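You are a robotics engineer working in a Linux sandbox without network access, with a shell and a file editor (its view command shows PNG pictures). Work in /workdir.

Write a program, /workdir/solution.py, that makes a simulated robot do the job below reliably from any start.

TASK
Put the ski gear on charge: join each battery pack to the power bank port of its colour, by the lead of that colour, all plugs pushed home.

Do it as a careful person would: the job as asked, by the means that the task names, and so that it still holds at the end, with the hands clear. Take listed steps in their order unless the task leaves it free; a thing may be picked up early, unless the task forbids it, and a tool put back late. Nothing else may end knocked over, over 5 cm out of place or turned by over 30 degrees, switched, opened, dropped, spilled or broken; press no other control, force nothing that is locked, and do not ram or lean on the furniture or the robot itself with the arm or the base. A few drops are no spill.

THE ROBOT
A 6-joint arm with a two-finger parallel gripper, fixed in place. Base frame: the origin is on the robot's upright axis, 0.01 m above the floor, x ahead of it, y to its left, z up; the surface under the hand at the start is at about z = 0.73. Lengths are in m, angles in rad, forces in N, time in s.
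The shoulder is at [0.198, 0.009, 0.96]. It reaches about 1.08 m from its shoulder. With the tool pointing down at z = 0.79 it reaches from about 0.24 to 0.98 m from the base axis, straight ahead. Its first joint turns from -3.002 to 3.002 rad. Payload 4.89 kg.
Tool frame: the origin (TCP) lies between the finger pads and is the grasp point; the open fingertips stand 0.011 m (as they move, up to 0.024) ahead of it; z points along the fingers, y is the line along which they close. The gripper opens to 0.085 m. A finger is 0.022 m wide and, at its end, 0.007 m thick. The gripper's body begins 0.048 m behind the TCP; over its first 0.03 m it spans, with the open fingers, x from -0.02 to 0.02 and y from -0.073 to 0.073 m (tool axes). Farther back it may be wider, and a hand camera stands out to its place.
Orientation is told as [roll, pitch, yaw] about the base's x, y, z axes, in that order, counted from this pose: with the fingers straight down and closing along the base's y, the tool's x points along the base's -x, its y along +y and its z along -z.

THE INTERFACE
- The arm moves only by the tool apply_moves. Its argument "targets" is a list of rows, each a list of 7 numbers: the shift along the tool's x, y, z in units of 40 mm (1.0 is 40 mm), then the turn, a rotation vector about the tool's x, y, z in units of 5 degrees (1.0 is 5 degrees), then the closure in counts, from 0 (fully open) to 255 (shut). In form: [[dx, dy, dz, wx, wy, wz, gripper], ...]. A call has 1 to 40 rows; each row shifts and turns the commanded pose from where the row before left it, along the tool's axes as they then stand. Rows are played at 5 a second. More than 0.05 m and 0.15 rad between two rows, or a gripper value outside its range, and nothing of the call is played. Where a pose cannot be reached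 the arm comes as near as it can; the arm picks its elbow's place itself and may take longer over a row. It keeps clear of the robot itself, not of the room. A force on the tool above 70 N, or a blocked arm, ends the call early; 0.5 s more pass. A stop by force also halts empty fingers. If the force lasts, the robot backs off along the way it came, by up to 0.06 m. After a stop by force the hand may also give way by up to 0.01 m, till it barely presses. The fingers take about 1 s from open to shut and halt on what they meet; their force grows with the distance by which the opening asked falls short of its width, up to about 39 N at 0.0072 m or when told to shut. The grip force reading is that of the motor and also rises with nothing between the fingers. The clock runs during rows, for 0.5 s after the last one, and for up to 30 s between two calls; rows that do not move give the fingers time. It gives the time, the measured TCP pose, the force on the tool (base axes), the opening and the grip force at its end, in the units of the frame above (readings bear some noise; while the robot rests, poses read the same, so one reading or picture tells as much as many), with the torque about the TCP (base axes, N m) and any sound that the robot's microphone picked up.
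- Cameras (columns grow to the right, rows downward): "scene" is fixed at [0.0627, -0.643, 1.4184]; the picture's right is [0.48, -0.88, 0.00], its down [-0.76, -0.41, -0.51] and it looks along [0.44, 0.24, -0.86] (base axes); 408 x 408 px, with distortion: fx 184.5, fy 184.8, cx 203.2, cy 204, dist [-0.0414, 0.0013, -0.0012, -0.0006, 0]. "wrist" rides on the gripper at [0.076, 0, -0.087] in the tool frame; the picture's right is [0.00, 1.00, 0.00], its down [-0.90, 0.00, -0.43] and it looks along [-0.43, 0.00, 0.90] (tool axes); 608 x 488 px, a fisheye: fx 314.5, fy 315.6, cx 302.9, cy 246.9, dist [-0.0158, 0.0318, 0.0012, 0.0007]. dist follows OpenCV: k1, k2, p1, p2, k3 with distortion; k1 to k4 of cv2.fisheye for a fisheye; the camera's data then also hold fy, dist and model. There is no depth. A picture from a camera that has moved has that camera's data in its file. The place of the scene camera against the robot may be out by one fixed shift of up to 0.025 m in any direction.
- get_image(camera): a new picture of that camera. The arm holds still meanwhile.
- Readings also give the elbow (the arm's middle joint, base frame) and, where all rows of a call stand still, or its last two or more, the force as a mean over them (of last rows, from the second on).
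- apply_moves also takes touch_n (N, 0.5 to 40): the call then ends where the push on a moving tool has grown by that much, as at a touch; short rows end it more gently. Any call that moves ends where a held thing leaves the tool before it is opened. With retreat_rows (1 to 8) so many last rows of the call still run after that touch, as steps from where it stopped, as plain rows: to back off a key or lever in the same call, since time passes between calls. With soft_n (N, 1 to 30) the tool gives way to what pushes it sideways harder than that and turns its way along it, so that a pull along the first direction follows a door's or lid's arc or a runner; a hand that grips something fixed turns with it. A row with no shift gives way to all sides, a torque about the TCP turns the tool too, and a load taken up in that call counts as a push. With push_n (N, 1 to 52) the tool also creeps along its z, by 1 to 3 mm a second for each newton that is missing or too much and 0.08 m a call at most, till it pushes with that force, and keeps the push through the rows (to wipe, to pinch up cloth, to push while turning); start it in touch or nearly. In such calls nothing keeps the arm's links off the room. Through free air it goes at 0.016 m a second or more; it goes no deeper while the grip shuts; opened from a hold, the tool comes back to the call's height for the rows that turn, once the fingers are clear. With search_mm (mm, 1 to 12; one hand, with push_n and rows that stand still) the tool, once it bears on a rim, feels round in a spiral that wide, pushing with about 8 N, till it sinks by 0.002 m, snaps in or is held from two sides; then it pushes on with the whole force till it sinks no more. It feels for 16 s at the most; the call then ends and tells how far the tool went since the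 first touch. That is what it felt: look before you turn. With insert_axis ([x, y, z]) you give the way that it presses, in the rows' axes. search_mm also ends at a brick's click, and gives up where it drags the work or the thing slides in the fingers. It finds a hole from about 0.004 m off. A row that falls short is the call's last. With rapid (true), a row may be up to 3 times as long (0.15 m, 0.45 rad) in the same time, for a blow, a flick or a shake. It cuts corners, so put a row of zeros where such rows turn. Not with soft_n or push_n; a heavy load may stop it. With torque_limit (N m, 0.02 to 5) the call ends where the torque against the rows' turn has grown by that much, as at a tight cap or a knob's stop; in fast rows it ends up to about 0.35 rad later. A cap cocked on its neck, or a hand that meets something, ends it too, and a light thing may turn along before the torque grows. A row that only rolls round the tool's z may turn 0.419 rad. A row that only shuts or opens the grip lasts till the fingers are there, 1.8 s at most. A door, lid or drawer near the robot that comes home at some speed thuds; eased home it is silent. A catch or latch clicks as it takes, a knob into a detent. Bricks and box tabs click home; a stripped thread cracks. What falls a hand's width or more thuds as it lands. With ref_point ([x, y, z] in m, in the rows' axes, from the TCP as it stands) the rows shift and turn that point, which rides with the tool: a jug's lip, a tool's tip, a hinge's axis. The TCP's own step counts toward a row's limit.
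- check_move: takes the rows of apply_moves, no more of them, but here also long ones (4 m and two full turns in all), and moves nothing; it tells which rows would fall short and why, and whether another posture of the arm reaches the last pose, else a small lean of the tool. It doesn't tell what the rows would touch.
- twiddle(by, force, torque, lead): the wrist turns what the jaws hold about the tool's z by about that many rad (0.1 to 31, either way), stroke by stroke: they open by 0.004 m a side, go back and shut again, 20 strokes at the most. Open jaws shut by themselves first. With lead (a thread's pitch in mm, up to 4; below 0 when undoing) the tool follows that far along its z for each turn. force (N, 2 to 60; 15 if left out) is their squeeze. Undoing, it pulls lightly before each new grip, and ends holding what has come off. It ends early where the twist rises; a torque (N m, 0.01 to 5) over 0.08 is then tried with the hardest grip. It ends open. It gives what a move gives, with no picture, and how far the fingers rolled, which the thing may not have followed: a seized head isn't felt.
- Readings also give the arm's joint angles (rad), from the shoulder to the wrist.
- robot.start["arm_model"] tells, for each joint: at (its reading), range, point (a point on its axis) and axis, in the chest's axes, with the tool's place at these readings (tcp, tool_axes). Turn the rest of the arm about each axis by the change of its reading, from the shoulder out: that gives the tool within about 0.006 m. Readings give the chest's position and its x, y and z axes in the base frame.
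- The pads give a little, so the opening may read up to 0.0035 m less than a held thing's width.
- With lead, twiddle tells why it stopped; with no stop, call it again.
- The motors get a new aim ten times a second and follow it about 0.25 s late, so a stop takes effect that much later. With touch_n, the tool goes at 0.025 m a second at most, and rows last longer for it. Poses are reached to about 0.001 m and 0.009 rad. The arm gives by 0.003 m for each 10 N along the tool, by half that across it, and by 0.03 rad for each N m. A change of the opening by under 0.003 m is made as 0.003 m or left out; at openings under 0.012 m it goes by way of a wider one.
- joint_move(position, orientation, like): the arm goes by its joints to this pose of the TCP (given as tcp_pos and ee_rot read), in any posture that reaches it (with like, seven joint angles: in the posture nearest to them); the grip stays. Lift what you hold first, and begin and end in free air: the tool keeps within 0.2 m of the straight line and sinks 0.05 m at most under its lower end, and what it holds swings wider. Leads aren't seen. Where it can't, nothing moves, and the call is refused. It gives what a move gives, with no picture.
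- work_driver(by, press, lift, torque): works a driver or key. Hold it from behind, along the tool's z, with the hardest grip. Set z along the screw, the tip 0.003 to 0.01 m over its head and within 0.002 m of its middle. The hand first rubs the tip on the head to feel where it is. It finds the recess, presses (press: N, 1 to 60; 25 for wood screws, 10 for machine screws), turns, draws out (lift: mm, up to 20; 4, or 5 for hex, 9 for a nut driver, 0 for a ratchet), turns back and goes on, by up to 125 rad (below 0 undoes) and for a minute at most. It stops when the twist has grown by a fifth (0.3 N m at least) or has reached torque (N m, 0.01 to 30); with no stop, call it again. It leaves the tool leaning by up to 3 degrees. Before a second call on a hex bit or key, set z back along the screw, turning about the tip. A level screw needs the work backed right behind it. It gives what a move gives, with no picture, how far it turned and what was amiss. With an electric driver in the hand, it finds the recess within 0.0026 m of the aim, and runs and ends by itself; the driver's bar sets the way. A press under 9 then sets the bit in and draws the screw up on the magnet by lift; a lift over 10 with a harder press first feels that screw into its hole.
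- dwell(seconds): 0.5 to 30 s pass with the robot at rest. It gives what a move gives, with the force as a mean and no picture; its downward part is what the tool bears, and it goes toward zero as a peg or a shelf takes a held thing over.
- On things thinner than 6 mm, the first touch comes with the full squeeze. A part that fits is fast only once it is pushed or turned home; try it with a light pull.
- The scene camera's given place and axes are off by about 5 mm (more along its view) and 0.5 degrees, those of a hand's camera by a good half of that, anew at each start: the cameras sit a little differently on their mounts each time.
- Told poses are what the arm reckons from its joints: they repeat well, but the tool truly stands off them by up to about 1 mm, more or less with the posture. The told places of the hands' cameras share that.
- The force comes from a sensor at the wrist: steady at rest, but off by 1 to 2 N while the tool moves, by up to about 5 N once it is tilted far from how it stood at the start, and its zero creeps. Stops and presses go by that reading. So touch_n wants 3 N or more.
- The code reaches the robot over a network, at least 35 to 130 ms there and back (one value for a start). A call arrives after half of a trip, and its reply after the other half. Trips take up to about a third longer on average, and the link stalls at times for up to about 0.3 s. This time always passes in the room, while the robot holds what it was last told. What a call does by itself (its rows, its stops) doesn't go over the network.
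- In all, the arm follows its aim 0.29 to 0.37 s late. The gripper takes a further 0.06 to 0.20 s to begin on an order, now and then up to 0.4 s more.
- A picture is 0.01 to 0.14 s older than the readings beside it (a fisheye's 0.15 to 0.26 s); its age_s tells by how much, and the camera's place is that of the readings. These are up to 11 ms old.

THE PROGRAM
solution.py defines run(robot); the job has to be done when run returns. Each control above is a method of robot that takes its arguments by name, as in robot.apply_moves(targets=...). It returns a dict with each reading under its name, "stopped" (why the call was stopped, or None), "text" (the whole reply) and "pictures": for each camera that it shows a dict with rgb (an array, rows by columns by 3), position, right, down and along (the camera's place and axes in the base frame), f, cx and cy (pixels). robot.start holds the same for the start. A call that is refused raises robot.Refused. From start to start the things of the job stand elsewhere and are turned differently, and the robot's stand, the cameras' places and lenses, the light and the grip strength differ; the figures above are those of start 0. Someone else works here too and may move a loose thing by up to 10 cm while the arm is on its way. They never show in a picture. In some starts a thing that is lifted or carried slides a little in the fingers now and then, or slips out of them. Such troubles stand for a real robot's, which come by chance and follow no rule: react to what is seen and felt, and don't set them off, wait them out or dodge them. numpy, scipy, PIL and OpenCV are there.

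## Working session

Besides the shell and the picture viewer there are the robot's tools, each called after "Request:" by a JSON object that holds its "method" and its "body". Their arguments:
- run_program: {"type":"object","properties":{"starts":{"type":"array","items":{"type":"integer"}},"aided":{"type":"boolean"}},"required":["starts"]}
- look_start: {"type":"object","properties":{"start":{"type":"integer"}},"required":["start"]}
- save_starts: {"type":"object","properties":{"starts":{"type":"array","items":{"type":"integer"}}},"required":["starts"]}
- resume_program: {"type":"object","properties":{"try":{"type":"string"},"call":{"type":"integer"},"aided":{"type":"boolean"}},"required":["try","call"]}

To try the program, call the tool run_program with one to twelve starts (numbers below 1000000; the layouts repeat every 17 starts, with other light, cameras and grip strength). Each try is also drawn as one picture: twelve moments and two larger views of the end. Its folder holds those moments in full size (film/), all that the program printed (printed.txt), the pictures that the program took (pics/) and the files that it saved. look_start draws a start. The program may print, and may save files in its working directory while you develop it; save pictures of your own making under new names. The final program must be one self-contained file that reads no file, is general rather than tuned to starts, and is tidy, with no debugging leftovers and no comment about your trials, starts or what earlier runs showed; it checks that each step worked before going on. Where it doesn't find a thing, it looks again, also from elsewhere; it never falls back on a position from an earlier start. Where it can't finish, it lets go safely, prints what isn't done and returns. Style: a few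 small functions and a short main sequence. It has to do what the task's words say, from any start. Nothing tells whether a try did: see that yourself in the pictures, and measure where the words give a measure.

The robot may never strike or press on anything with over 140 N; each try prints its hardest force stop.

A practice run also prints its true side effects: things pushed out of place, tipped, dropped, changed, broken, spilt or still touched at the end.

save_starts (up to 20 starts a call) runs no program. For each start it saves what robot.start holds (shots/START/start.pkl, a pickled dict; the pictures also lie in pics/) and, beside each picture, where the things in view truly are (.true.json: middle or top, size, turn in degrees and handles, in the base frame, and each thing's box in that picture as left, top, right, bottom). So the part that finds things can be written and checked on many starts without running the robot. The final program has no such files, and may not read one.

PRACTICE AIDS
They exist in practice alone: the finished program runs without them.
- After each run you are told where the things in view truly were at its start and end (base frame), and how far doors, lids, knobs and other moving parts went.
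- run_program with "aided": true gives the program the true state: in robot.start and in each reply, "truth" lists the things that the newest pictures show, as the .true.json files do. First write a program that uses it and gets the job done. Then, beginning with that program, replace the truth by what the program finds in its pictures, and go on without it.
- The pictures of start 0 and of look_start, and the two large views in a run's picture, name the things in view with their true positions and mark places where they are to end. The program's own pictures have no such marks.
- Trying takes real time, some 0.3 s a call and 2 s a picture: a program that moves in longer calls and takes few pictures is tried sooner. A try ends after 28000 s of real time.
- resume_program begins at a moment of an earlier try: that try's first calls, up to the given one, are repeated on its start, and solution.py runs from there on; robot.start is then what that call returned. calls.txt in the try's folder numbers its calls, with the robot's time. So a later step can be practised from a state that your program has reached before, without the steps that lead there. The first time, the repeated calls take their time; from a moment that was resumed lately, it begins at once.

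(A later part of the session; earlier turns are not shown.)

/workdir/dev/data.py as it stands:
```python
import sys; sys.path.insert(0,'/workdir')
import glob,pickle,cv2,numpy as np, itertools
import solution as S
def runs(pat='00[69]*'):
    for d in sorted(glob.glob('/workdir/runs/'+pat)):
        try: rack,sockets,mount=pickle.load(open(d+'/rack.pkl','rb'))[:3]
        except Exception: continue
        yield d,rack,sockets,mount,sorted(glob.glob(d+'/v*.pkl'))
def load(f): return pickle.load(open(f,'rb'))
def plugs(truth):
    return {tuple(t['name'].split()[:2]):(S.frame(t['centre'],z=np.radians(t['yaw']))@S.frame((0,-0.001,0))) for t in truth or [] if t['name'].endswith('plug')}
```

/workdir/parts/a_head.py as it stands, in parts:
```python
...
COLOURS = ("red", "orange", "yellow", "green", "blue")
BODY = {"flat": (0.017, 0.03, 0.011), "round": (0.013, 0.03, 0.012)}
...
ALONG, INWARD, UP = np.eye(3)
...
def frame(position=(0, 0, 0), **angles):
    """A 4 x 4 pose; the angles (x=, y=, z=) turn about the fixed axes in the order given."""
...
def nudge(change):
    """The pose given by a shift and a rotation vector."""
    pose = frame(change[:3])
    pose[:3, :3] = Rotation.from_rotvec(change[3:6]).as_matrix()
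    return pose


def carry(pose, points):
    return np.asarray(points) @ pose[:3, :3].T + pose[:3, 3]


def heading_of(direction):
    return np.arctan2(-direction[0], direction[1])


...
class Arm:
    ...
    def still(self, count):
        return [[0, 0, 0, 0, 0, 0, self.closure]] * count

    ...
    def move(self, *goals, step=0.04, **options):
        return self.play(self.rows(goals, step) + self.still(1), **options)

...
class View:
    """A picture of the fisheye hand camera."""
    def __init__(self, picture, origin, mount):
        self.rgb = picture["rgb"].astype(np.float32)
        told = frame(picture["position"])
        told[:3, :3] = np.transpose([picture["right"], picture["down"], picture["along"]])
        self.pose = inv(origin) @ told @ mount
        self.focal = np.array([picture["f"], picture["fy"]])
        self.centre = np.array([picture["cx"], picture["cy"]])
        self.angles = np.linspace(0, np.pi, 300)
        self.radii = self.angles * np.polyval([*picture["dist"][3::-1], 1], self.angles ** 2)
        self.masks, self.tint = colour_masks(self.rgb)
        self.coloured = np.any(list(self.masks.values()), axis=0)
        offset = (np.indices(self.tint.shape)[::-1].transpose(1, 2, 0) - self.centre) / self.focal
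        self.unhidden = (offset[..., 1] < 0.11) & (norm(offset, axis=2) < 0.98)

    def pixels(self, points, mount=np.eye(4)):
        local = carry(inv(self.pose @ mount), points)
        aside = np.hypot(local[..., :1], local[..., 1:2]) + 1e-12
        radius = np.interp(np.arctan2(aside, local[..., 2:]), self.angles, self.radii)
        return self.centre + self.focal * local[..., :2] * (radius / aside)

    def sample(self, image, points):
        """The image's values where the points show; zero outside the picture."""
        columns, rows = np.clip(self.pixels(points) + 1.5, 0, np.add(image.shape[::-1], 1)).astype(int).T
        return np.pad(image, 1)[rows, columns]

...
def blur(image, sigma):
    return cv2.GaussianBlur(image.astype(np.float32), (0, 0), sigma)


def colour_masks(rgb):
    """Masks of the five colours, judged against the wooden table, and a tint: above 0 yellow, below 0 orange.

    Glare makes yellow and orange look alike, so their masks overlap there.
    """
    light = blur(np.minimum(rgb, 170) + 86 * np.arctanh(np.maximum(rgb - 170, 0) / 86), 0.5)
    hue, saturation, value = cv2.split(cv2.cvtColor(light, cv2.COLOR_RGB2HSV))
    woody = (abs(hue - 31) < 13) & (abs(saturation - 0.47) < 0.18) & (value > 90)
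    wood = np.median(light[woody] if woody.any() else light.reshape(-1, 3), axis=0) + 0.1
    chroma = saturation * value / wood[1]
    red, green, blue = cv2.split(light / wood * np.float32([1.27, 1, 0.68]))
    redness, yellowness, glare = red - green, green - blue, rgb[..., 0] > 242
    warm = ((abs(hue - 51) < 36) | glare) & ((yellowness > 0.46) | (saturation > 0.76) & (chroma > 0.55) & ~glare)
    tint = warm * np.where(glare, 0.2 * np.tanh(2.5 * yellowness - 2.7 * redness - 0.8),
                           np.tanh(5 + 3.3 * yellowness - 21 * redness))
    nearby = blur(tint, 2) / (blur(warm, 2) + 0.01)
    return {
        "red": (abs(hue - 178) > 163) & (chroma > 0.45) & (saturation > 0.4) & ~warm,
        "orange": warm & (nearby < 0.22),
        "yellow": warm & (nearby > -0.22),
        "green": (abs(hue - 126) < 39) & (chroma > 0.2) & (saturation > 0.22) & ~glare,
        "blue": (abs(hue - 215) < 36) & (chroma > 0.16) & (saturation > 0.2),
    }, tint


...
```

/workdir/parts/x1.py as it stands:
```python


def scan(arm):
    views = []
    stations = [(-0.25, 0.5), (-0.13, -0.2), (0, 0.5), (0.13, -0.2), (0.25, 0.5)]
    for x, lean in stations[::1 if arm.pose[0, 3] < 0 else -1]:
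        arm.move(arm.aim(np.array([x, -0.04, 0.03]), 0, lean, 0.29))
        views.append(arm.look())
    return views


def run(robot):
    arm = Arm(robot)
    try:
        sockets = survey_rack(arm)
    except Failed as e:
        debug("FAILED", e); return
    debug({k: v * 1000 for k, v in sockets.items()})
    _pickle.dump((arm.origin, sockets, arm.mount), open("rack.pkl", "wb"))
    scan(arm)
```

```bash
cd /workdir && grep -h 'ba \|reach' runs/010*/log.txt | cut -c1-260; cat > parts/b_see.py <<'E'


# ---- Leads and plugs

@dataclass
class Plug:
    colour: str
    kind: str
    pose: np.ndarray
    misfit: float = 0.0
    tint: float = 0.0


def lattice(low, high, pitch):
    axes = [np.linspace(a, b, int(round((b - a) / pitch)) + 1) for a, b in zip(low, high)]
    return np.stack(np.meshgrid(*axes), axis=-1).reshape(-1, 3)


CORNERS = lattice((-0.5,) * 3, (0.5,) * 3, 1)
RING = np.array([(np.cos(angle), 0, np.sin(angle)) for angle in np.arange(10) * np.pi / 5])
SLEEVE = np.vstack([RING * 0.0036 - INWARD * 0.015, RING * 0.0023 - INWARD * 0.023, RING * 0.0018 - INWARD * 0.027])


def carve(views):
    """For each colour, the points over the table that the views agree in showing in that colour."""
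    points = lattice((-0.42, -0.36, 0.002), (0.4, -0.012, 0.072), 0.002)
    for view in views:
        points = points[~view.sample(view.unhidden & ~ndimage.binary_dilation(view.coloured), points)]
    return {colour: points[sum(view.sample(view.masks[colour] & view.unhidden, points) for view in views) >= 2]
            for colour in COLOURS}


def beyond_outline(view, points, pixels):
    """How many pixels each pixel lies outside the outline of a convex part."""
    hull = view.pixels(points)
    hull = hull[cv2.convexHull(hull.astype(np.float32), returnPoints=False)[:, 0]]
    sides = np.roll(hull, -1, axis=0) - hull
    normals = sides[:, ::-1] * (1, -1) / norm(sides, axis=1, keepdims=True)
    return (normals @ pixels.T - (hull * normals).sum(1)[:, None]).max(0)


def beyond_plug(view, kind, pose, pixels):
    body = (CORNERS[:, None] * (BODY[kind] - 0.0016 * (1 - np.eye(3)))).reshape(-1, 3)
    return np.minimum(beyond_outline(view, carry(pose, body), pixels), beyond_outline(view, carry(pose, SLEEVE), pixels))


def fit_plug(views, guess, spread):
    """Move the plug's outline onto its colour in all views; spread tells how sure the guess is."""
    patches = []
    for view in views:
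        near = np.zeros(view.tint.shape, np.uint8)
        box = view.pixels(carry(guess.pose, CORNERS * (0.027, 0.044, 0.02) - INWARD * 0.001))
        cv2.fillConvexPoly(near, cv2.convexHull(box.round().astype(np.int32)), 1)
        near = (near > 0) & view.unhidden & (view.masks[guess.colour] | ~view.coloured)
        patches.append((view, np.argwhere(near)[:, ::-1], view.masks[guess.colour][near], view.tint[near]))

    def cover(x, softness):
        pose = guess.pose @ nudge(x[:6] * spread)
        beyond = np.concatenate([beyond_plug(view, guess.kind, pose, pixels) for view, pixels, _, _ in patches])
        return 0.5 - 0.5 * np.tanh((beyond - 0.3 - 0.2 * x[6]) / softness)

    seen, tint = [np.concatenate([patch[i] for patch in patches]) for i in (2, 3)]
    x = np.zeros(7)
    for softness in (2, 1):
        x = least_squares(lambda x: np.append(cover(x, softness) - seen, x), x, method="lm", ftol=1e-3, max_nfev=100).x
    inside = cover(x, 1) > 0.5
    misfit = ((inside & ~seen).sum() + 0.5 * (seen & ~inside).sum() + 10) / (inside.sum() + 10)
    return Plug(guess.colour, guess.kind, guess.pose @ nudge(x[:6] * spread), misfit, tint[inside].sum() / (inside.sum() + 1))


def thick_places(points):
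    """Poses of the lumps in a lead's points, each pointing away from its cord."""
    if not len(points):
        return
    tree = cKDTree(points)
    bulk = tree.query_ball_point(points, 0.0065, return_length=True)
    thick = bulk > 90
    for _ in range(5):
        if not thick.any():
            return
        middle = points[thick][bulk[thick].argmax()]
        for _ in range(4):
            lump = points[thick & (norm(points - middle, axis=1) < 0.019)]
            middle = lump.mean(0)
        thick &= norm(points - middle, axis=1) > 0.02
        if len(lump) > 60:
            axis = np.append(np.linalg.eigh(np.cov(lump[:, :2].T))[1][:, 1], 0)
            ahead, behind = tree.query_ball_point([middle + 0.028 * axis, middle - 0.028 * axis], 0.008, return_length=True)
            for sign, count in ((1, behind), (-1, ahead)):
                if count > 5:
                    yield frame(middle, z=heading_of(sign * axis))


def find_plugs(views, points, colour):
    fits = [min((fit_plug(views, Plug(colour, kind, pose), (0.004, 0.004, 0.004, 0.15, 0.2, 0.3)) for kind in BODY),
                key=lambda plug: plug.misfit) for pose in thick_places(points)]
    return sorted(fits, key=lambda plug: plug.misfit)
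E
cat parts/a_head.py parts/b_see.py parts/x1.py parts/z_debug.py > solution.py
cat > dev/fp.py <<'E'
from data import *
import time
from scipy.spatial.transform import Rotation as R
for d,rack,sockets,mount,fs in runs(sys.argv[1]):
    rs=[load(f) for f in fs[-5:]]; views=[S.View(r['pic'],rack,mount) for r in rs]
    T={}
    for r in rs: T.update({k:np.linalg.inv(rack)@v for k,v in plugs(r['truth']).items()})
    t=time.time(); cloud=S.carve(views); print(d[-8:],{c:len(p) for c,p in cloud.items()},round(time.time()-t,2))
    for c in S.COLOURS:
        t=time.time(); s=''
        for p in S.find_plugs(views,cloud[c],c):
            e=np.linalg.inv(T[c,p.kind])@p.pose
            s+=f' | {p.kind[0]} m{p.misfit:.2f} t{p.tint:.2f} '+(str((e[:3,3]*1000).round(1))+str(R.from_matrix(e[:3,:3]).as_rotvec(degrees=True).round()) if np.linalg.norm(e[:3,3])<.01 else 'AT'+str((p.pose[:3,3]*1000).round()))
        print(' ',c[:3],round(time.time()-t,1),s)
E
python dev/fp.py '010_start1[034]'
```

```text
[18] ba [2, 7, 5, 3, 2, 2, 6, 6, 7, 3] 0.2005 1.266 [-0.76 -0.12  7.6   0.39 -4.31 -0.46]
[20] ba [6, 3, 6, 7, 2, 2, 4, 3, 7, 6] 0.1604 0.4157 [-0.33 -2.03  0.09 -1.69 -1.16 -2.88]
[18] ba [2, 2, 6, 2, 6, 6, 6, 3, 7, 3] 0.1936 0.7573 [-3.18  1.44  1.98 -1.33  0.29  0.58]
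[21] |apply_moves 7  t 33.4 [0.392, -0.7983, 0.9498] F [0.5, 0.0, 0.5] w 0.0852 0.1  out of reach, approached as far as the arm can: row 6 (row 6: joint 3 at its end (1 is at the shoulder); short by 0.017 m and 0.07 rad)
[18] ba [2, 6, 2, 2, 7, 4, 6, 6, 4, 7] 0.2198 1.253 [ 0.83  2.37  7.52 -8.65 -1.64 -2.01]
[18] ba [6, 4, 7, 6, 6, 3, 2, 6, 2, 4] 0.2309 1.006 [ 0.8   1.55 -0.8  -2.97  3.62  1.17]
[18] ba [4, 2, 7, 2, 2, 6, 6, 2, 7, 4] 0.14 0.3923 [-0.25  1.09 -0.4   4.71 -2.58  0.94]
_start10 {'red': 4632, 'orange': 4781, 'yellow': 3925, 'green': 3059, 'blue': 7864} 1.53
  red 0.2  | r m0.08 t0.00 AT[-127.  -59.    5.] | r m0.10 t0.00 [ 1.4  0.9 -0.8][ 1. -5. -1.]
  ora 0.6  | f m0.11 t0.13 AT[-26. -62.   5.] | r m0.16 t-0.30 [ 1.2 -0.7 -1.5][-1.  5.  0.] | r m0.23 t-0.29 [ 1.2 -2.1 -1.5][  5.   6. 179.] | r m0.29 t-0.24 AT[-242.  -99.    2.]
  yel 0.3  | f m0.10 t0.29 [ 1.5 -0.2 -0.3][-0.  2. -0.] | r m0.12 t0.34 [ 1.3 -0.5 -0.7][ 0.  0. -1.]
  gre 0.2  | r m0.11 t0.00 [ 0.9 -0.4  0.9][ 1. -0. -0.] | r m0.12 t0.00 AT[213. -43.   7.]
  blu 0.9  | f m0.09 t0.00 [ 1.7 -0.1  0.7][ 1.  3. -1.] | r m0.11 t0.00 [ 1.3 -0.1  0.6][ 2. -4. -1.] | f m0.29 t0.00 AT[-396. -187.    8.] | f m0.37 t0.00 AT[-386. -183.   17.] | f m0.39 t0.00 AT[-394. -161.   11.]
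_start13 {'red': 4069, 'orange': 3702, 'yellow': 4703, 'green': 3110, 'blue': 12319} 1.67
  red 0.5  | f m0.06 t0.00 [0.8 0.9 1.7][ 1.  2. -0.] | r m0.18 t0.00 [ 0.8 -0.1  1. ][ 1. -1. -0.] | r m0.26 t0.00 [ 0.8 -1.4  1. ][   3.   -0. -180.]
  ora 0.2  | r m0.11 t-0.47 [1.7 0.3 1.2][ 0. -4. -1.] | f m0.13 t-0.44 [1.3 0.8 1.6][ 1. -4.  0.]
  yel 0.2  | f m0.09 t0.54 [1.5 0.4 1.9][ 1. -0. -1.] | r m0.10 t0.55 [ 1.5 -0.4  1.6][ 1. -3. -0.]
  gre 0.2  | f m0.07 t0.00 [1.2 0.8 2.3][ 2.  6. -0.] | r m0.08 t0.00 [1.3 0.5 1.5][ 1. -6. -1.]
  blu 0.9  | f m0.10 t0.00 AT[-391. -164.   18.] | f m0.13 t0.00 AT[-384. -180.   25.] | f m0.14 t0.00 AT[-394. -184.   12.]
_start14 {'red': 4447, 'orange': 5779, 'yellow': 5439, 'green': 2988, 'blue': 12860} 1.45
  red 0.3  | f m0.06 t0.00 [1.7 0.2 2.2][-0.  1. -0.] | r m0.07 t0.00 [1.6 0.  2.1][-0. -0. -1.]
  ora 0.2  | r m0.07 t-0.34 AT[-211. -143.    6.] | r m0.08 t-0.40 [0.4 2.1 2.3][ 0. -4. -1.]
  yel 0.2  | f m0.09 t0.41 [2.1 1.2 2.5][-1. -1. -1.] | r m0.09 t0.45 [2.1 0.8 2.3][ 0.  1. -0.]
  gre 0.2  | f m0.08 t0.00 [1.5 1.7 2.8][-0.  8. -1.] | r m0.09 t0.00 [1.2 1.  2.4][-0. -2. -1.]
  blu 0.8  | f m0.12 t0.00 AT[-390. -168.   17.] | f m0.13 t0.00 AT[-382. -182.   24.] | f m0.14 t0.00 AT[-394. -187.   10.]
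```

```bash
cd /workdir/dev && cat >> data.py <<'E'
PAL={'blue':(255,80,0),'green':(0,200,0),'yellow':(0,255,255),'orange':(0,140,255),'red':(0,0,220)}
def overlay(v,plug,half=40,k=3):
    c=v.pixels(plug.pose[:3,3]).round().astype(int)
    g=np.stack(np.meshgrid((np.arange(2*half*k)+.5)/k-.5-half+c[0],(np.arange(2*half*k)+.5)/k-.5-half+c[1]),-1).astype(np.float32)
    im=cv2.remap(v.rgb[...,::-1].astype(np.uint8),g,None,cv2.INTER_CUBIC)
    m=cv2.remap((v.masks[plug.colour]*150+v.unhidden*40+v.coloured*40).astype(np.uint8),g,None,cv2.INTER_NEAREST); m=np.dstack([m]*3)
    d=S.beyond_plug(v,plug.kind,plug.pose,g.reshape(-1,2)).reshape(g.shape[:2])
    im[abs(d)<.17]=(0,0,0); m[abs(d)<.2]=(0,0,255)
    return np.vstack([im,m])
E
python - <<'E'
from data import *
d,rack,sockets,mount,fs=next(runs('010_start14'))
views=[S.View(load(f)['pic'],rack,mount) for f in fs[-5:]]
cloud=S.carve(views); p=S.find_plugs(views,cloud['orange'],'orange')[0]
from scipy.spatial.transform import Rotation as R
print(R.from_matrix(p.pose[:3,:3]).as_euler('yxz',degrees=True))
top=np.hstack([overlay(v,p) for v in views])
bot=np.hstack([cv2.resize(v.rgb[...,::-1].astype(np.uint8),(400,321),interpolation=cv2.INTER_AREA) for v in views[:3]])
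cv2.imwrite('a.png',np.vstack([top,bot]))
E
```

```text
[-14.33   1.2  -26.33]
```

View /workdir/dev/a.png

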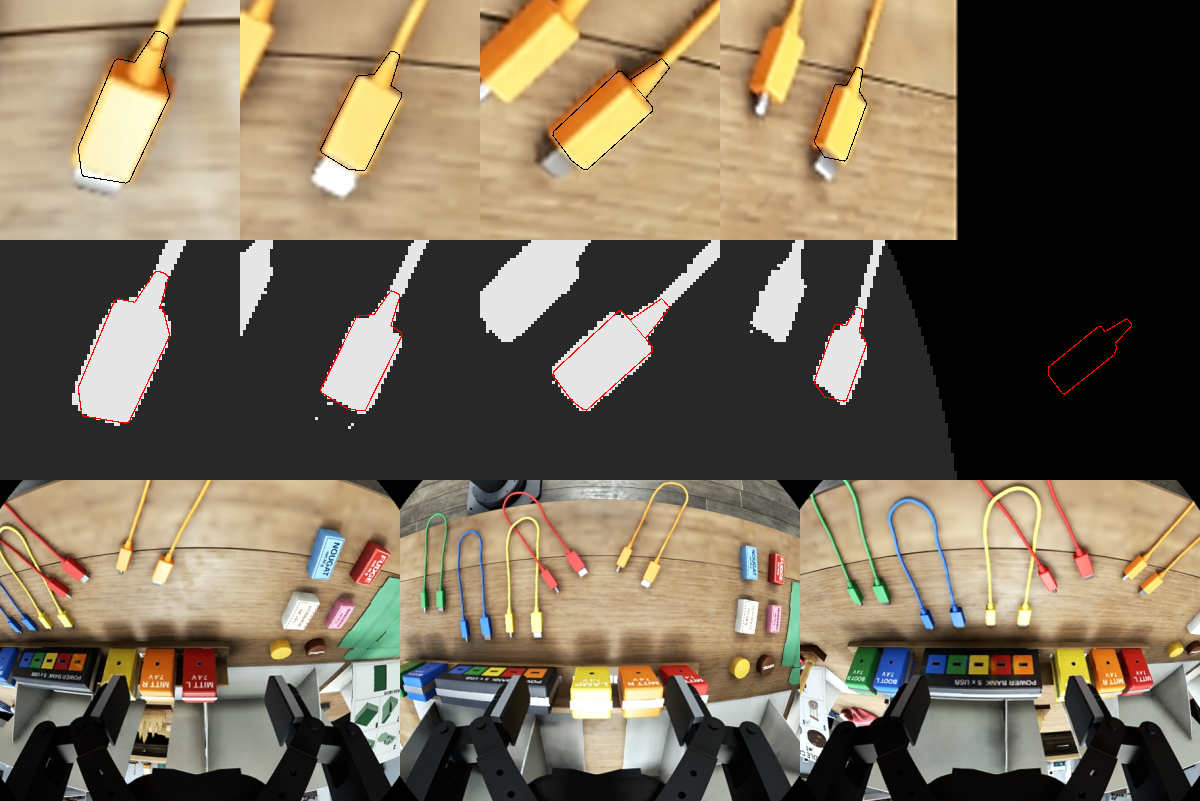

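```bash
cd /workdir && python - <<'E'
s=open('parts/b_see.py').read()
s=s.replace("(beyond - 0.3 - 0.2 * x[6])","(beyond - 0.35 - 0.03 * x[6])")
s=s.replace("misfit = ((inside & ~seen).sum() + 0.5 * (seen & ~inside).sum() + 10) / (inside.sum() + 10)","misfit = ((inside != seen).sum() + 10) / (inside.sum() + 10)")
s=s.replace('''    for _ in range(5):
        if not thick.any():
            return
''','''    while thick.any():
''')
s=s.replace("if len(lump) > 60:","if len(lump) > 100 and len(tree.query_ball_point(middle, 0.019)) < 2200:")
s=s.replace("(0.004, 0.004, 0.004, 0.15, 0.2, 0.3)","(0.004, 0.004, 0.004, 0.1, 0.05, 0.3)")
open('parts/b_see.py','w').write(s)
E
cat parts/a_head.py parts/b_see.py parts/x1.py parts/z_debug.py > solution.py;python dev/fp.py '010_start*'
```

```text
0_start0 {'red': 4589, 'orange': 6516, 'yellow': 6539, 'green': 3100, 'blue': 13444} 1.53
  red 0.2  | f m0.08 t0.00 [-0.  -0.5 -0.9][0. 0. 0.] | r m0.10 t0.00 [ 0.4 -0.9 -0.5][ 0. -3.  0.]
  ora 0.3  | r m0.12 t0.13 AT[-30. -95.   7.] | r m0.12 t-0.24 AT[-225. -115.    6.] | r m0.12 t-0.30 [ 1.1 -0.3 -0.2][ 1. -2. -1.]
  yel 0.3  | f m0.10 t0.34 [ 1.2 -0.1 -0.2][-0. -1. -0.] | r m0.12 t0.41 [ 1.  -0.7  0.2][-0. -1.  0.]
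  gre 0.2  | f m0.11 t0.00 [ 1.4  0.8 -0.3][1. 0. 0.] | r m0.12 t0.00 [1.2 0.1 0.3][ 0. -5.  0.]
  blu 0.5  | r m0.12 t0.00 AT[  53. -112.    6.] | r m0.13 t0.00 [ 0.6 -0.9  0.4][ 0.  1. -1.] | f m0.28 t0.00 AT[-398. -189.   13.]
_start10 {'red': 4632, 'orange': 4781, 'yellow': 3925, 'green': 3059, 'blue': 7864} 1.36
  red 0.2  | r m0.12 t0.00 AT[-127.  -59.    5.] | r m0.16 t0.00 [ 1.4  0.9 -0.9][ 1. -5. -1.]
  ora 0.5  | f m0.16 t0.12 AT[-26. -62.   5.] | r m0.20 t-0.30 [ 1.2 -0.6 -1.7][-2.  5.  0.] | r m0.31 t-0.28 [ 1.3 -2.2 -1.6][  9.   9. 179.] | f m0.40 t-0.23 [ 0.4 -1.1 -2.6][ -19.  -13. -176.]
  yel 0.2  | f m0.14 t0.29 [ 1.5 -0.2 -0.3][-1.  0. -0.] | r m0.16 t0.34 [ 1.3 -0.6 -0.7][-0.  0. -1.]
  gre 0.2  | r m0.16 t0.00 AT[213. -43.   6.] | r m0.20 t0.00 [ 1.1 -0.1  0.2][-1.  2. -1.]
  blu 0.8  | r m0.13 t0.00 AT[ 75. -86.   6.] | r m0.20 t0.00 [ 1.3 -0.4  0.2][ 1.  1. -1.] | f m0.55 t0.00 AT[-396. -189.    8.] | f m0.58 t0.00 AT[-393. -161.   12.] | f m0.70 t0.00 AT[-383. -183.   21.]
_start11 {'red': 5139, 'orange': 7046, 'yellow': 7046, 'green': 2910, 'blue': 13192} 1.51
  red 0.2  | f m0.08 t0.00 [0.9 0.6 0.8][ 1. -0. -0.] | r m0.10 t0.00 [ 0.4 -0.2  0.3][ 1. -0.  0.]
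  ora 0.2  | f m0.11 t-0.43 [ 0.5 -0.   0.8][ 1. -0.  0.] | r m0.13 t-0.46 [ 0.6 -0.8  0.3][1. 1. 0.]
  yel 0.2  | f m0.10 t0.43 [0.7 0.3 1.3][ 1. -1. -0.] | r m0.11 t0.48 [ 0.4 -0.3  0.7][ 1. -0. -0.]
  gre 0.2  | f m0.09 t0.00 [ 0.8 -0.1  1. ][-0. -2. -2.] | r m0.11 t0.00 [0.6 0.1 0.6][-1. -5. -1.]
  blu 0.7  | r m0.13 t0.00 AT[ 85. -69.   6.] | r m0.16 t0.00 [ 1.  -0.2  0.3][1. 2. 0.] | f m0.37 t0.00 AT[-398. -179.   12.] | f m0.38 t0.00 AT[-400. -184.   10.]
_start13 {'red': 4069, 'orange': 3702, 'yellow': 4703, 'green': 3110, 'blue': 12319} 1.48
  red 0.5  | f m0.09 t0.00 [0.9 1.  1.5][ 0.  2. -1.] | r m0.24 t0.00 [ 0.9 -0.2  0.9][ 1. -0. -0.] | r m0.38 t0.00 [ 0.9 -2.3  1. ][  0.   4. 179.]
  ora 0.2  | r m0.15 t-0.46 [1.7 0.4 0.9][-1.  0. -0.] | f m0.18 t-0.43 [1.3 0.9 1.4][-0. -5.  0.]
  yel 0.2  | f m0.12 t0.54 [1.5 0.4 1.9][ 1. -0. -0.] | r m0.14 t0.54 [ 1.5 -0.4  1.6][ 1. -2. -0.]
  gre 0.2  | r m0.11 t0.00 AT[203. -87.   6.] | r m0.13 t0.00 [1.4 0.5 1.2][-1. -5. -2.]
  blu 0.6  | r m0.10 t0.00 AT[ 80. -89.   5.] | r m0.13 t0.00 [1.3 0.3 1.2][ 1.  0. -1.] | f m0.32 t0.00 AT[-390. -164.   20.] | f m0.39 t0.00 AT[-400. -184.   11.]
_start14 {'red': 4447, 'orange': 5779, 'yellow': 5439, 'green': 2988, 'blue': 12860} 1.31
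  red 0.2  | f m0.08 t0.00 [1.7 0.2 2.2][-0.  1. -0.] | r m0.09 t0.00 [1.6 0.  2.1][-0. -1. -1.]
  ora 0.2  | f m0.11 t-0.34 [0.6 2.4 2.9][ 0.  3. -0.] | r m0.11 t-0.40 [0.4 2.  2.2][ 0. -4. -1.]
  yel 0.2  | r m0.12 t0.44 [2.1 0.8 2.2][ 0. -0. -0.] | f m0.12 t0.41 [2.1 1.3 2.4][-1. -1. -1.]
  gre 0.2  | f m0.11 t0.00 [1.4 1.8 2.6][-1.  3. -1.] | r m0.12 t0.00 [1.2 1.  2.2][-1. -1. -1.]
  blu 0.6  | f m0.13 t0.00 [1.5 1.9 2.8][ 1.  4. -0.] | r m0.13 t0.00 [2.2 1.  2.4][ 1.  1. -0.] | f m0.38 t0.00 AT[-401. -186.   10.] | f m0.38 t0.00 AT[-399. -181.   12.]
0_start3 {'red': 5222, 'orange': 4328, 'yellow': 5729, 'green': 3652, 'blue': 13583} 1.26
  red 0.2  | f m0.10 t0.00 [ 1.4 -0.6 -1.1][ 2. -1. -1.] | r m0.12 t0.00 [ 0.4 -0.5 -0.7][2. 0. 0.]
  ora 0.2  | f m0.10 t-0.50 [ 1.2 -1.  -1.5][ 3.  2. -1.] | r m0.11 t-0.55 [ 0.9 -1.  -1. ][ 3. -2. -1.]
  yel 0.2  | f m0.10 t0.52 [ 0.5 -0.5 -0.9][1. 2. 0.] | r m0.12 t0.59 [ 0.2 -1.  -0.4][ 2.  0. -0.]
  gre 0.2  | f m0.10 t0.00 [ 1.5  0.  -0.7][ 1. -5. -1.] | r m0.11 t0.00 [ 0.9 -0.1 -0. ][ 1. -3. -0.]
  blu 0.4  | f m0.12 t0.00 [ 0.9  0.2 -1. ][ 1.  0. -0.] | r m0.13 t0.00 [ 1.6  0.2 -0.6][ 1. -1. -1.] | f m0.27 t0.00 AT[-400. -186.   12.]
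```

```bash
cd /workdir/dev && cat > shape.py <<'E'
from data import *
from scipy.optimize import least_squares
res={}
for d,rack,sockets,mount,fs in runs('010*'):
    rs=[load(f) for f in fs[2:]]; views=[S.View(r['pic'],rack,mount) for r in rs]
    T={}
    for r in rs: T.update({k:np.linalg.inv(rack)@v for k,v in plugs(r['truth']).items()})
    for (c,k),P in T.items():
        pat=[]
        for v in views:
            near=np.zeros(v.tint.shape,np.uint8)
            cv2.fillConvexPoly(near,cv2.convexHull(v.pixels(S.carry(P,S.CORNERS*(0.027,0.044,0.02))).round().astype(np.int32)),1)
            near=(near>0)&v.unhidden&(v.masks[c]|~v.coloured)
            if near.any(): pat.append((v,np.argwhere(near)[:,::-1],v.masks[c][near]))
        def f(x):
            pose=P@S.nudge(x[:6]*[.004,.004,.004,.1,.05,.3])
            body=(S.CORNERS[:,None]*(S.BODY[k]+x[7:10]*.002-(0.0016+x[10]*.002)*(1-np.eye(3)))).reshape(-1,3)
            o=[0.5-0.5*np.tanh(np.minimum(S.beyond_outline(v,S.carry(pose,body),px),S.beyond_outline(v,S.carry(pose,S.SLEEVE),px))-x[6])-m for v,px,m in pat]
            return np.concatenate(o+[x])
        x=least_squares(f,np.zeros(11),method='lm',ftol=1e-4).x
        res[d[-2:],c,k]=np.r_[x[6],np.array(S.BODY[k])*1000+2*x[7:10],1.6+2*x[10]]
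for i in range(3):
    for key in sorted({k[i] for k in res}):
        a=np.array([v for k,v in res.items() if k[i]==key]); print(key,np.median(a,0),a.std(0))
E
python shape.py
```

```text
10 [ 0.45 14.11 29.77 11.18  3.16] [0.35 2.05 0.56 0.63 0.92]
11 [ 1.   14.1  29.7  10.72  3.27] [0.35 2.03 0.82 0.92 1.06]
13 [ 0.65 13.87 29.84 10.74  3.12] [0.17 2.02 0.91 0.99 1.34]
14 [ 0.71 14.47 29.97 10.96  3.39] [0.18 2.07 0.63 1.01 0.8 ]
t0 [ 0.7  13.86 29.68 11.46  3.24] [0.12 1.91 0.33 0.73 0.6 ]
t3 [ 1.05 13.95 29.05 10.82  2.33] [0.32 2.08 0.35 0.62 0.53]
blue [ 0.59 14.09 29.87 10.94  3.11] [0.24 1.95 0.39 0.75 0.49]
green [ 0.5  14.36 29.79 11.14  3.58] [0.19 1.99 0.54 0.58 0.71]
orange [ 0.77 13.54 28.75 11.02  1.65] [0.26 2.13 0.83 1.36 1.35]
red [ 0.92 14.41 29.37 10.85  2.65] [0.22 1.96 0.45 0.69 0.52]
yellow [ 0.93 14.44 29.77 10.99  3.23] [0.22 2.02 0.49 0.61 0.65]
flat [ 0.74 16.18 29.72 10.47  3.15] [0.31 0.4  0.81 0.74 1.1 ]
round [ 0.64 12.19 29.66 11.55  2.98] [0.32 0.43 0.58 0.62 0.86]
```

```bash
cd /workdir && python - <<'E'
s=open('parts/b_see.py').read()
s=s.replace("(beyond - 0.35 - 0.03 * x[6])","(beyond - 0.7 - 0.03 * x[6])")
s=s.replace("(BODY[kind] - 0.0016 * (1 - np.eye(3)))","(BODY[kind] - np.where(np.eye(3), 0.0006, 0.0036))")
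s=s.replace("lattice((-0.42, -0.36","lattice((-0.44, -0.36")
open('parts/b_see.py','w').write(s)
s=open('dev/fp.py').read()
s=s.replace("s+=f' | {p.kind[0]} m{p.misfit:.2f} t{p.tint:.2f} '+(str((e[:3,3]*1000).round(1))+str(R.from_matrix(e[:3,:3]).as_rotvec(degrees=True).round()) if np.linalg.norm(e[:3,3])<.01","s+=f' {p.kind[0]}{p.misfit:.2f}'+('' if np.linalg.norm(e[:3,3])<.005 and e[1,1]>.99").replace("print(' ',c[:3],round(time.time()-t,1),s)","print(' |',c[:3],s,end='')").replace("print(d[-8:],{c:len(p) for c,p in cloud.items()},round(time.time()-t,2))","print('\\n',d[-2:],end='')")
open('dev/fp.py','w').write(s)
E
cat parts/a_head.py parts/b_see.py parts/x1.py parts/z_debug.py > solution.py;python dev/fp.py '010_start*'
```

```text
 t0 | red  f0.07 r0.08 f0.35AT[-427. -179.   46.] | ora  r0.10 f0.11AT[-29. -95.   7.] f0.11 | yel  f0.08 r0.09 | gre  f0.08 r0.09 | blu  r0.08 f0.10 f0.33AT[-398. -189.   14.]
 10 | red  f0.10 r0.12 f0.29AT[-426. -184.   47.] f0.47AT[-398. -153.   70.] | ora  f0.12AT[-26. -62.   5.] r0.18 r0.31AT[-205.  -65.    5.] f0.39AT[-242.  -98.    3.] | yel  f0.11 r0.13 | gre  r0.17 r0.18AT[213. -43.   7.] | blu  r0.14AT[ 75. -86.   6.] r0.17 f0.61AT[-396. -189.    7.] f0.63AT[-392. -161.   12.] f0.74AT[-382. -183.   21.]
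 11 | red  f0.05 r0.07 f0.33AT[-427. -180.   46.] | ora  f0.10 r0.11 | yel  f0.09 r0.10 | gre  f0.06 r0.07 | blu  f0.10 r0.12 f0.42AT[-397. -180.   14.] f0.43AT[-400. -184.   11.]
 13 | red  f0.07 r0.21 f0.31AT[-428. -177.   48.] r0.37AT[  -5. -130.    6.] | ora  r0.12 f0.15 | yel  r0.10 f0.11 | gre  f0.08 r0.10 | blu  f0.10 r0.10 f0.37AT[-390. -164.   20.] f0.45AT[-399. -185.   12.]
 14 | red  f0.05 r0.07 f0.33AT[-428. -184.   48.] | ora  f0.09 r0.09 | yel  r0.10 f0.10 | gre  f0.09 r0.09 | blu  f0.10 r0.11 f0.43AT[-398. -181.   14.] f0.43AT[-400. -187.   10.]
 t3 | red  f0.09 r0.10 f0.31AT[-428. -181.   47.] f0.50AT[-398. -151.   72.] | ora  f0.09 r0.11 | yel  f0.10 r0.11 | gre  r0.07 f0.07 | blu  f0.09 r0.10 f0.34AT[-400. -187.   12.]
```

```bash
cd /workdir/dev && python - <<'E'
from data import *
d,rack,sockets,mount,fs=next(runs('010_start10'))
rs=[load(f) for f in fs[-5:]]; views=[S.View(r['pic'],rack,mount) for r in rs]
T={}
for r in rs: T.update({k:np.linalg.inv(rack)@v for k,v in plugs(r['truth']).items()})
rows=[]
for name in [('orange','flat'),('blue','flat')]:
    p=S.fit_plug(views,S.Plug(*name,T[name]),(0.004, 0.004, 0.004, 0.1, 0.05, 0.3)); print(p.misfit)
    rows.append(np.hstack([overlay(v,p) for v in views]))
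cv2.imwrite('a.png',np.vstack(rows))
print([r['pic'].get('age_s') for r in rs], rs[0]['pic'].keys())
E
tail -12 ../runs/010_start10/log.txt | cut -c1-150
```

```text
0.2244343891402715
0.13983506633201864
[0.202, 0.204, 0.187, 0.199, 0.188] dict_keys(['position', 'right', 'down', 'along', 'f', 'cx', 'cy', 'fy', 'dist', 'model', 'age_s', 'rgb'])
[20] {('red', 'flat'): array([-6.13,  0.23, 44.85]), ('orange', 'flat'): array([-40.18,   0.57,  44.69]), ('yellow', 'flat'): array([27.81,  0.34, 44.
[21] |apply_moves 4  t 28.6 [0.7713, -0.3427, 0.8944] F [0.2, -2.1, -0.3] w 0.0851 0.1 
[22] |picture wrist
[23] |apply_moves 7  t 31.7 [0.6787, -0.4785, 0.9457] F [1.2, 0.2, 0.4] w 0.0851 0.1 
[24] |picture wrist
[25] |apply_moves 7  t 34.7 [0.5262, -0.3945, 0.8952] F [0.5, -1.4, -0.4] w 0.0851 0 
[26] |picture wrist
[27] |apply_moves 7  t 36.9 [0.4228, -0.5316, 0.9449] F [1.4, 0.9, 0.2] w 0.0851 0 
[28] |picture wrist
[29] |apply_moves 7  t 39.1 [0.2831, -0.4453, 0.8947] F [0.5, -1.4, -0.6] w 0.0851 0 
[30] |picture wrist
[30] real 41.93 cpu 5.496
```

View /workdir/dev/a.png

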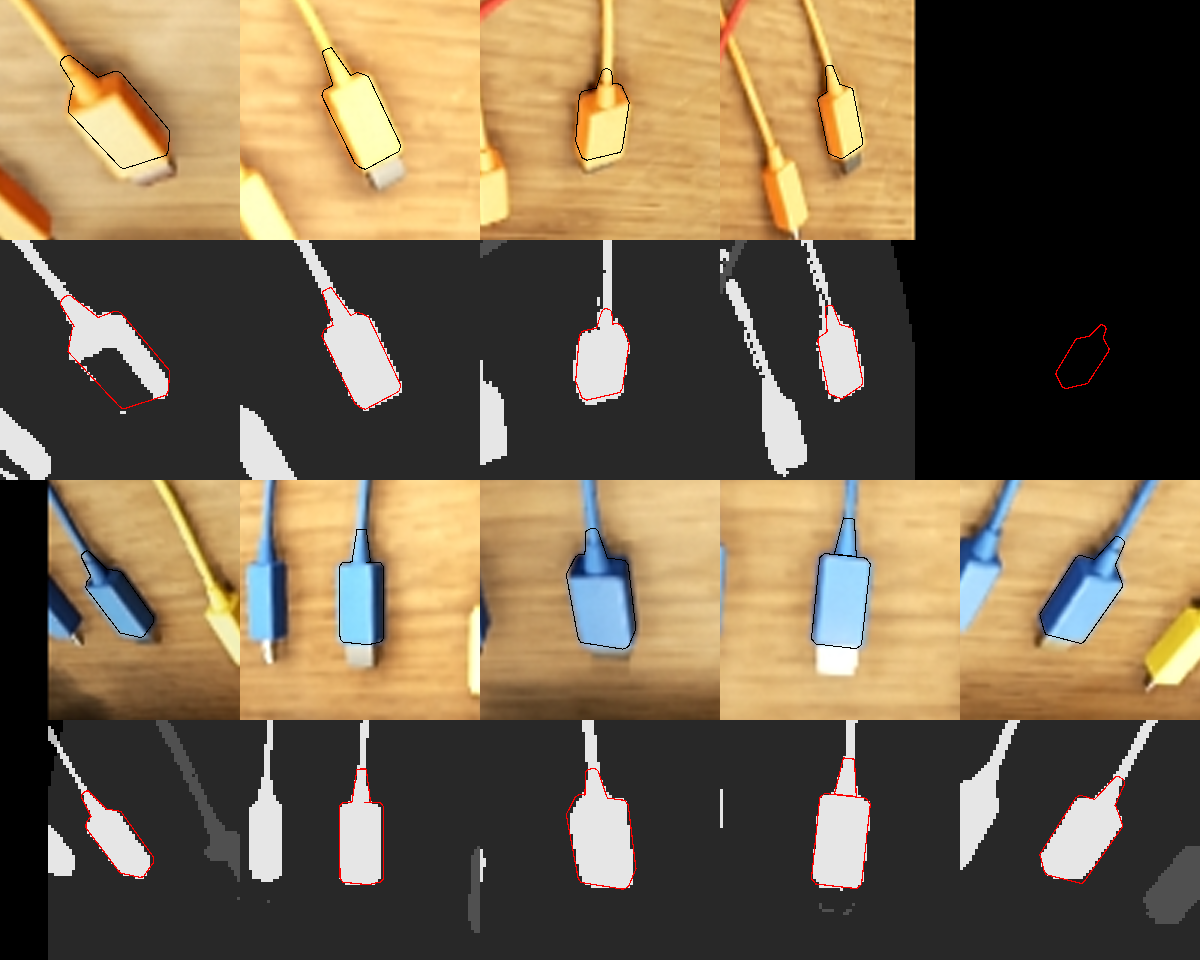

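```bash
cd /workdir/dev && cat > miss.py <<'E'
from data import *
W=[];M=[];tot=0;per=[]
for d,rack,sockets,mount,fs in itertools.chain(runs('00[69]*'),runs('010*')):
    if '010' not in d: rack=rack@S.frame((0,0,-.045))
    for f in fs[2:]:
        r=load(f); v=S.View(r['pic'],np.eye(4),mount); rgb=v.rgb
        lin=lambda rgb:np.minimum(rgb, 170) + 86 * np.arctanh(np.maximum(rgb - 170, 0) / 86)
        light=S.blur(lin(rgb),.5)
        hue, saturation, value = cv2.split(cv2.cvtColor(light, cv2.COLOR_RGB2HSV))
        woody = (abs(hue - 31) < 13) & (abs(saturation - 0.47) < 0.18) & (value > 90)
        wood = np.median(light[woody],0); n=light/wood*[1.27,1,.68]
        loc=lin(cv2.medianBlur(rgb.astype(np.uint8),91).astype(np.float32))/wood*[1.27,1,.68]
        F=np.dstack([n[...,1]-n[...,2],n[...,1]-loc[...,1],n[...,0]-loc[...,0],rgb[...,0]])
        for (c,k),P in plugs(r['truth']).items():
            if c[0] not in 'oy' or np.linalg.norm(P[:3,3]-v.pose[:3,3])>0.36: continue
            w=.0085 if k=='flat' else .0065
            px=v.pixels(S.carry(P,S.CORNERS*2*[w-.003,.011,.003]))
            if px[:,1].max()>285 or px.min()<20 or px[:,0].max()>590: continue
            m=np.zeros(v.rgb.shape[:2],np.uint8); cv2.fillConvexPoly(m,cv2.convexHull(px.round().astype(np.int32)),1)
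            tot+=m.sum(); M.append(F[(m>0)&~v.coloured]); per.append((len(M[-1])/m.sum(),f[14:],c))
        px=v.pixels(S.carry(rack,np.random.uniform([-.3,-.24,0],[.3,-.02,0],(1500,3))))
        px=px[(px[:,1]<285)&(px.min(1)>40)&(px[:,0]<570)].round().astype(int)
        px=px[cv2.dilate(v.coloured.astype(np.uint8),np.ones((25,25)))[px[:,1],px[:,0]]==0]; W.append(F[px[:,1],px[:,0]])
W=np.concatenate(W);M=np.concatenate(M); print(len(M)/tot,len(per),[(round(a,2),b,c) for a,b,c in sorted(per)[::-1][:10]])
t=[]
for j in (1,2):
    im=np.zeros((500,600,3),np.uint8)
    for g in np.arange(-.2,1.4,.2): cv2.line(im,(int(100+g*400),0),(int(100+g*400),500),(60,60,60)); cv2.line(im,(0,int(400-g*400)),(600,int(400-g*400)),(60,60,60))
    for X,col in ((W,(150,150,150)),(M,(0,140,255))):
        x=(100+X[:,j]*400).astype(int).clip(0,599);y=(400-X[:,0]*800).astype(int).clip(0,499); im[y,x]=col
    t.append(im)
cv2.imwrite('a.png',np.hstack(t))
E
python miss.py
```

```text
0.022031378905554365 540 [(np.float64(0.88), '010_start10/v0012.pkl', 'yellow'), (np.float64(0.87), '009_start10/v0012.pkl', 'yellow'), (np.float64(0.86), '009_start10/v0016.pkl', 'yellow'), (np.float64(0.81), '009_start10/v0012.pkl', 'yellow'), (np.float64(0.78), '009_start10/v0008.pkl', 'yellow'), (np.float64(0.75), '006_start4/v0006.pkl', 'yellow'), (np.float64(0.71), '010_start10/v0012.pkl', 'yellow'), (np.float64(0.54), '009_start14/v0010.pkl', 'yellow'), (np.float64(0.5), '010_start10/v0022.pkl', 'orange'), (np.float64(0.42), '009_start13/v0006.pkl', 'yellow')]
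```

View /workdir/dev/a.png

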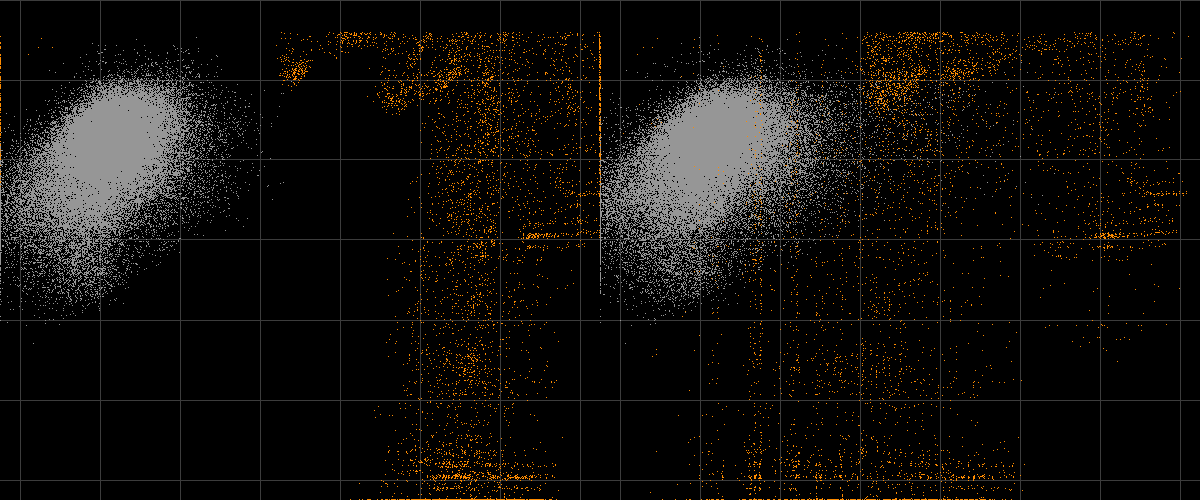

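```bash
cd /workdir && python - <<'E'
s=open('parts/a_head.py').read()
s=s.replace('''    warm = ((abs(hue - 51) < 36) | glare) & ((yellowness > 0.46) | (saturation > 0.76) & (chroma > 0.55) & ~glare)
''','''    contrast = green - cv2.medianBlur(np.clip(green * 100, 0, 255).astype(np.uint8), 91) / 100
    warm = np.where(glare, yellowness > np.clip(0.7 - 0.8 * contrast, 0.3, 0.46),
                    (abs(hue - 51) < 36) & ((yellowness > 0.46) | (saturation > 0.76) & (chroma > 0.55)))
''')
s=s.replace("self.unhidden = (offset[..., 1] < 0.11) & (norm(offset, axis=2) < 0.98)","self.unhidden = (offset[..., 1] < 0.11) & (norm(offset, axis=2) < 0.98) & (self.coloured | (self.rgb.min(2) < 225))")
s=s.replace("+ self.still(1), **options","+ self.still(3), **options")
open('parts/a_head.py','w').write(s)
E
cat parts/a_head.py parts/b_see.py parts/x1.py parts/z_debug.py > solution.py;python dev/fp.py '010_start1[03]'; echo; grep -h 'heard\|touch' runs/007_start4/log.txt | cut -c1-330 | head -5; grep -v 'picture' runs/008_start4/log.txt | cut -c1-140 | head -40
```

```text
 10 | red  f0.10 r0.12 f0.28AT[-427. -184.   46.] f0.47AT[-398. -153.   71.] | ora  f0.09AT[-26. -61.   5.] f0.10 r0.11 | yel  f0.08 r0.10 r0.12AT[-242.  -97.    6.] r0.14AT[-207.  -62.    5.] | gre  r0.17 r0.18AT[213. -43.   7.] | blu  f0.14 r0.17 f0.60AT[-396. -189.    8.] f0.62AT[-392. -161.   12.] f0.74AT[-382. -183.   21.]
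 13 | red  f0.07 r0.21 f0.29AT[-428. -177.   48.] r0.37AT[  -5. -130.    6.] | ora  r0.13 f0.14 | yel  r0.09 f0.11 | gre  f0.08 r0.10 | blu  f0.10 r0.10 f0.37AT[-390. -164.   20.] f0.45AT[-399. -185.   12.]
[25] |apply_moves 13 {'touch_n': 4} t 34.4 [0.1984, -0.6126, 0.7666] F [-1.7, -0.9, 0.7] w 0.0308 0.6 stopped in row 13: the force on the tool changed by as much as was asked; the commanded pose now lies on the row's line, as far along as the tool got stopped in row 13: the force on the tool changed by as much as was asked; the 
[25] touch at -1.593
[32] |apply_moves 10 {'push_n': 30, 'search_mm': 4} t 50.3 [0.1683, -0.6483, 0.8093] F [-0.8, 2.5, 1.0] w 0.0168 38.2 stopped in row 10: it sank and bears again, or is held from two sides; the commanded pose is now the measured one the tool went since the first touch: [-0.0031, -0.0073, 0.0023] heard: snap stopped in row 10: it 
[42] |apply_moves 12 {'touch_n': 4} t 63.8 [0.1526, -0.6147, 0.7665] F [-1.4, -0.1, 4.4] w 0.028 0.1  heard: pop
[42] touch at -1.693
[2] |apply_moves 3  t 42.3 [0.1727, -0.636, 0.8074] F [-1.5, 0.0, 0.0] w 0.0168 37.9 
[2] step (0, 2, 0) pos [-0.01  2.16  0.2 ] rot [0. 0. 0.] F [-0.07 -0.02 -0.34] 
[3] |apply_moves 3  t 43.6 [0.1722, -0.6381, 0.8073] F [-1.5, 0.2, 0.5] w 0.0168 37.9 
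[3] step (0, 2, 0) pos [-0.03  4.32  0.1 ] rot [0. 0. 0.] F [-0.25 -0.24  0.01] 
[4] |apply_moves 3  t 45 [0.1718, -0.6394, 0.8071] F [-0.5, 1.6, -0.9] w 0.0168 37.8 
[4] step (0, 2, 0) pos [ 0.05  5.68 -0.1 ] rot [-0.11 -0.    0.11] F [-0.68 -1.41 -0.73] 
[5] |apply_moves 3  t 46.4 [0.1715, -0.6403, 0.8072] F [-0.1, 4.1, -0.2] w 0.0168 37.4 
[5] step (0, 2, 0) pos [0.13 6.62 0.  ] rot [-0.17 -0.    0.11] F [-0.41 -4.31 -0.5 ] 
[6] |apply_moves 3  t 47.7 [0.1715, -0.6411, 0.8073] F [0.5, 6.6, 0.1] w 0.0168 37.4 
[6] step (0, 2, 0) pos [-0.07  7.4   0.1 ] rot [-0.29 -0.    0.11] F [-0.45 -6.89 -0.08] 
[7] |apply_moves 3  t 49.1 [0.1714, -0.6414, 0.8074] F [0.9, 8.7, 0.7] w 0.0168 37.7 
[7] step (0, 1, np.float64(-0.3)) pos [-0.04  7.71  0.2 ] rot [-0.4  -0.    0.11] F [-0.23 -9.14  0.3 ] 
[8] |apply_moves 3  t 50.4 [0.1714, -0.6416, 0.8074] F [1.3, 11.6, 1.2] w 0.0168 37.7 
[8] step (0, 1, np.float64(-0.3)) pos [-0.09  7.91  0.2 ] rot [-0.52 -0.    0.11] F [ -0.02 -12.     0.96] 
[9] |apply_moves 3  t 51.8 [0.1709, -0.6427, 0.8072] F [1.5, 12.6, 3.5] w 0.0168 38.2 
[9] step (0, 1, np.float64(-0.3)) pos [0.14 9.09 0.  ] rot [-0.4  -0.    0.11] F [  0.13 -12.75   3.1 ] 
[10] |apply_moves 3  t 53.2 [0.1709, -0.6433, 0.8074] F [1.9, 14.2, 3.8] w 0.0168 38.3 
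[10] step (0, 1, np.float64(-0.3)) pos [-0.01  9.68  0.2 ] rot [-0.4  -0.    0.11] F [  0.16 -14.56   3.65] 
[11] true [  1.51 -19.97   0.93] 166 90
[12] |apply_moves 3  t 54.6 [0.1709, -0.6433, 0.8074] F [2.1, 15.6, 4.2] w 0.0168 37.7 
[12] step (0, 1, np.float64(-0.3)) pos [-0.01  9.68  0.2 ] rot [-0.52 -0.1   0.07] F [  0.17 -15.99   4.03] 
[13] |apply_moves 3  t 56 [0.1701, -0.6457, 0.8071] F [1.2, 11.8, 5.4] w 0.0168 37.4 
[13] step (0, 1, np.float64(-0.3)) pos [ 0.2 12.2 -0.1] rot [-0.29  0.36  0.  ] F [  1.12 -16.08   5.36] 
[14] |apply_moves 3  t 57.3 [0.1696, -0.6477, 0.8072] F [1.1, 10.5, 5.4] w 0.0168 37.7  heard: snap
[14] step (0, 1, np.float64(-0.3)) pos [ 0.21 14.26  0.  ] rot [-0.06  0.36  0.06] F [ -0.03 -10.62   4.97] snap
[15] |apply_moves 3  t 58.7 [0.1696, -0.6477, 0.8072] F [1.7, 13.7, 5.8] w 0.0168 37.6 
[15] step (0, 1, np.float64(-0.3)) pos [ 0.21 14.26  0.  ] rot [-0.23  0.36  0.06] F [  0.22 -13.67   5.48] 
[16] true [  1.29 -14.88   0.93] 166 90
[17] |apply_moves 3  t 60.2 [0.1696, -0.6478, 0.8072] F [1.9, 16.7, 6.0] w 0.0168 37.5 
[17] step (0, 1, np.float64(-0.3)) pos [ 0.18 14.36  0.  ] rot [-0.29  0.26  0.01] F [  0.42 -16.94   5.97] 
[18] |apply_moves 3  t 61.5 [0.1696, -0.6478, 0.8072] F [-0.1, 21.2, 8.6] w 0.0168 38.1 
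[18] step (0, 1, np.float64(-0.3)) pos [ 0.18 14.36  0.  ] rot [-0.29  0.15 -0.04] F [  3.11 -20.69   8.24] 
[19] |apply_moves 3  t 62.9 [0.1696, -0.6479, 0.8071] F [0.5, 23.8, 9.3] w 0.0168 37.7 
[19] step (0, 1, np.float64(-0.3)) pos [ 0.16 14.45 -0.1 ] rot [-0.52  0.15 -0.04] F [  3.62 -23.31   8.93] 
[20] |apply_moves 3  t 64.2 [0.1696, -0.648, 0.8071] F [0.9, 26.4, 9.5] w 0.0168 37.7 
[20] step (0, 1, np.float64(-0.3)) pos [ 0.14 14.55 -0.1 ] rot [-0.57  0.05 -0.09] F [  3.74 -26.26   9.41] 
[21] true [  1.29 -14.88  -0.07] 166 90
[22] |apply_moves 3  t 65.7 [0.1696, -0.6481, 0.807] F [1.9, 29.4, 10.1] w 0.0168 37.7 
[22] step (0, 1, np.float64(-0.3)) pos [ 0.11 14.65 -0.2 ] rot [-0.8   0.05 -0.09] F [  3.83 -29.11   9.96] 
[23] |apply_moves 3  t 67.1 [0.1696, -0.6482, 0.807] F [2.4, 32.5, 10.5] w 0.0168 38.3 
```

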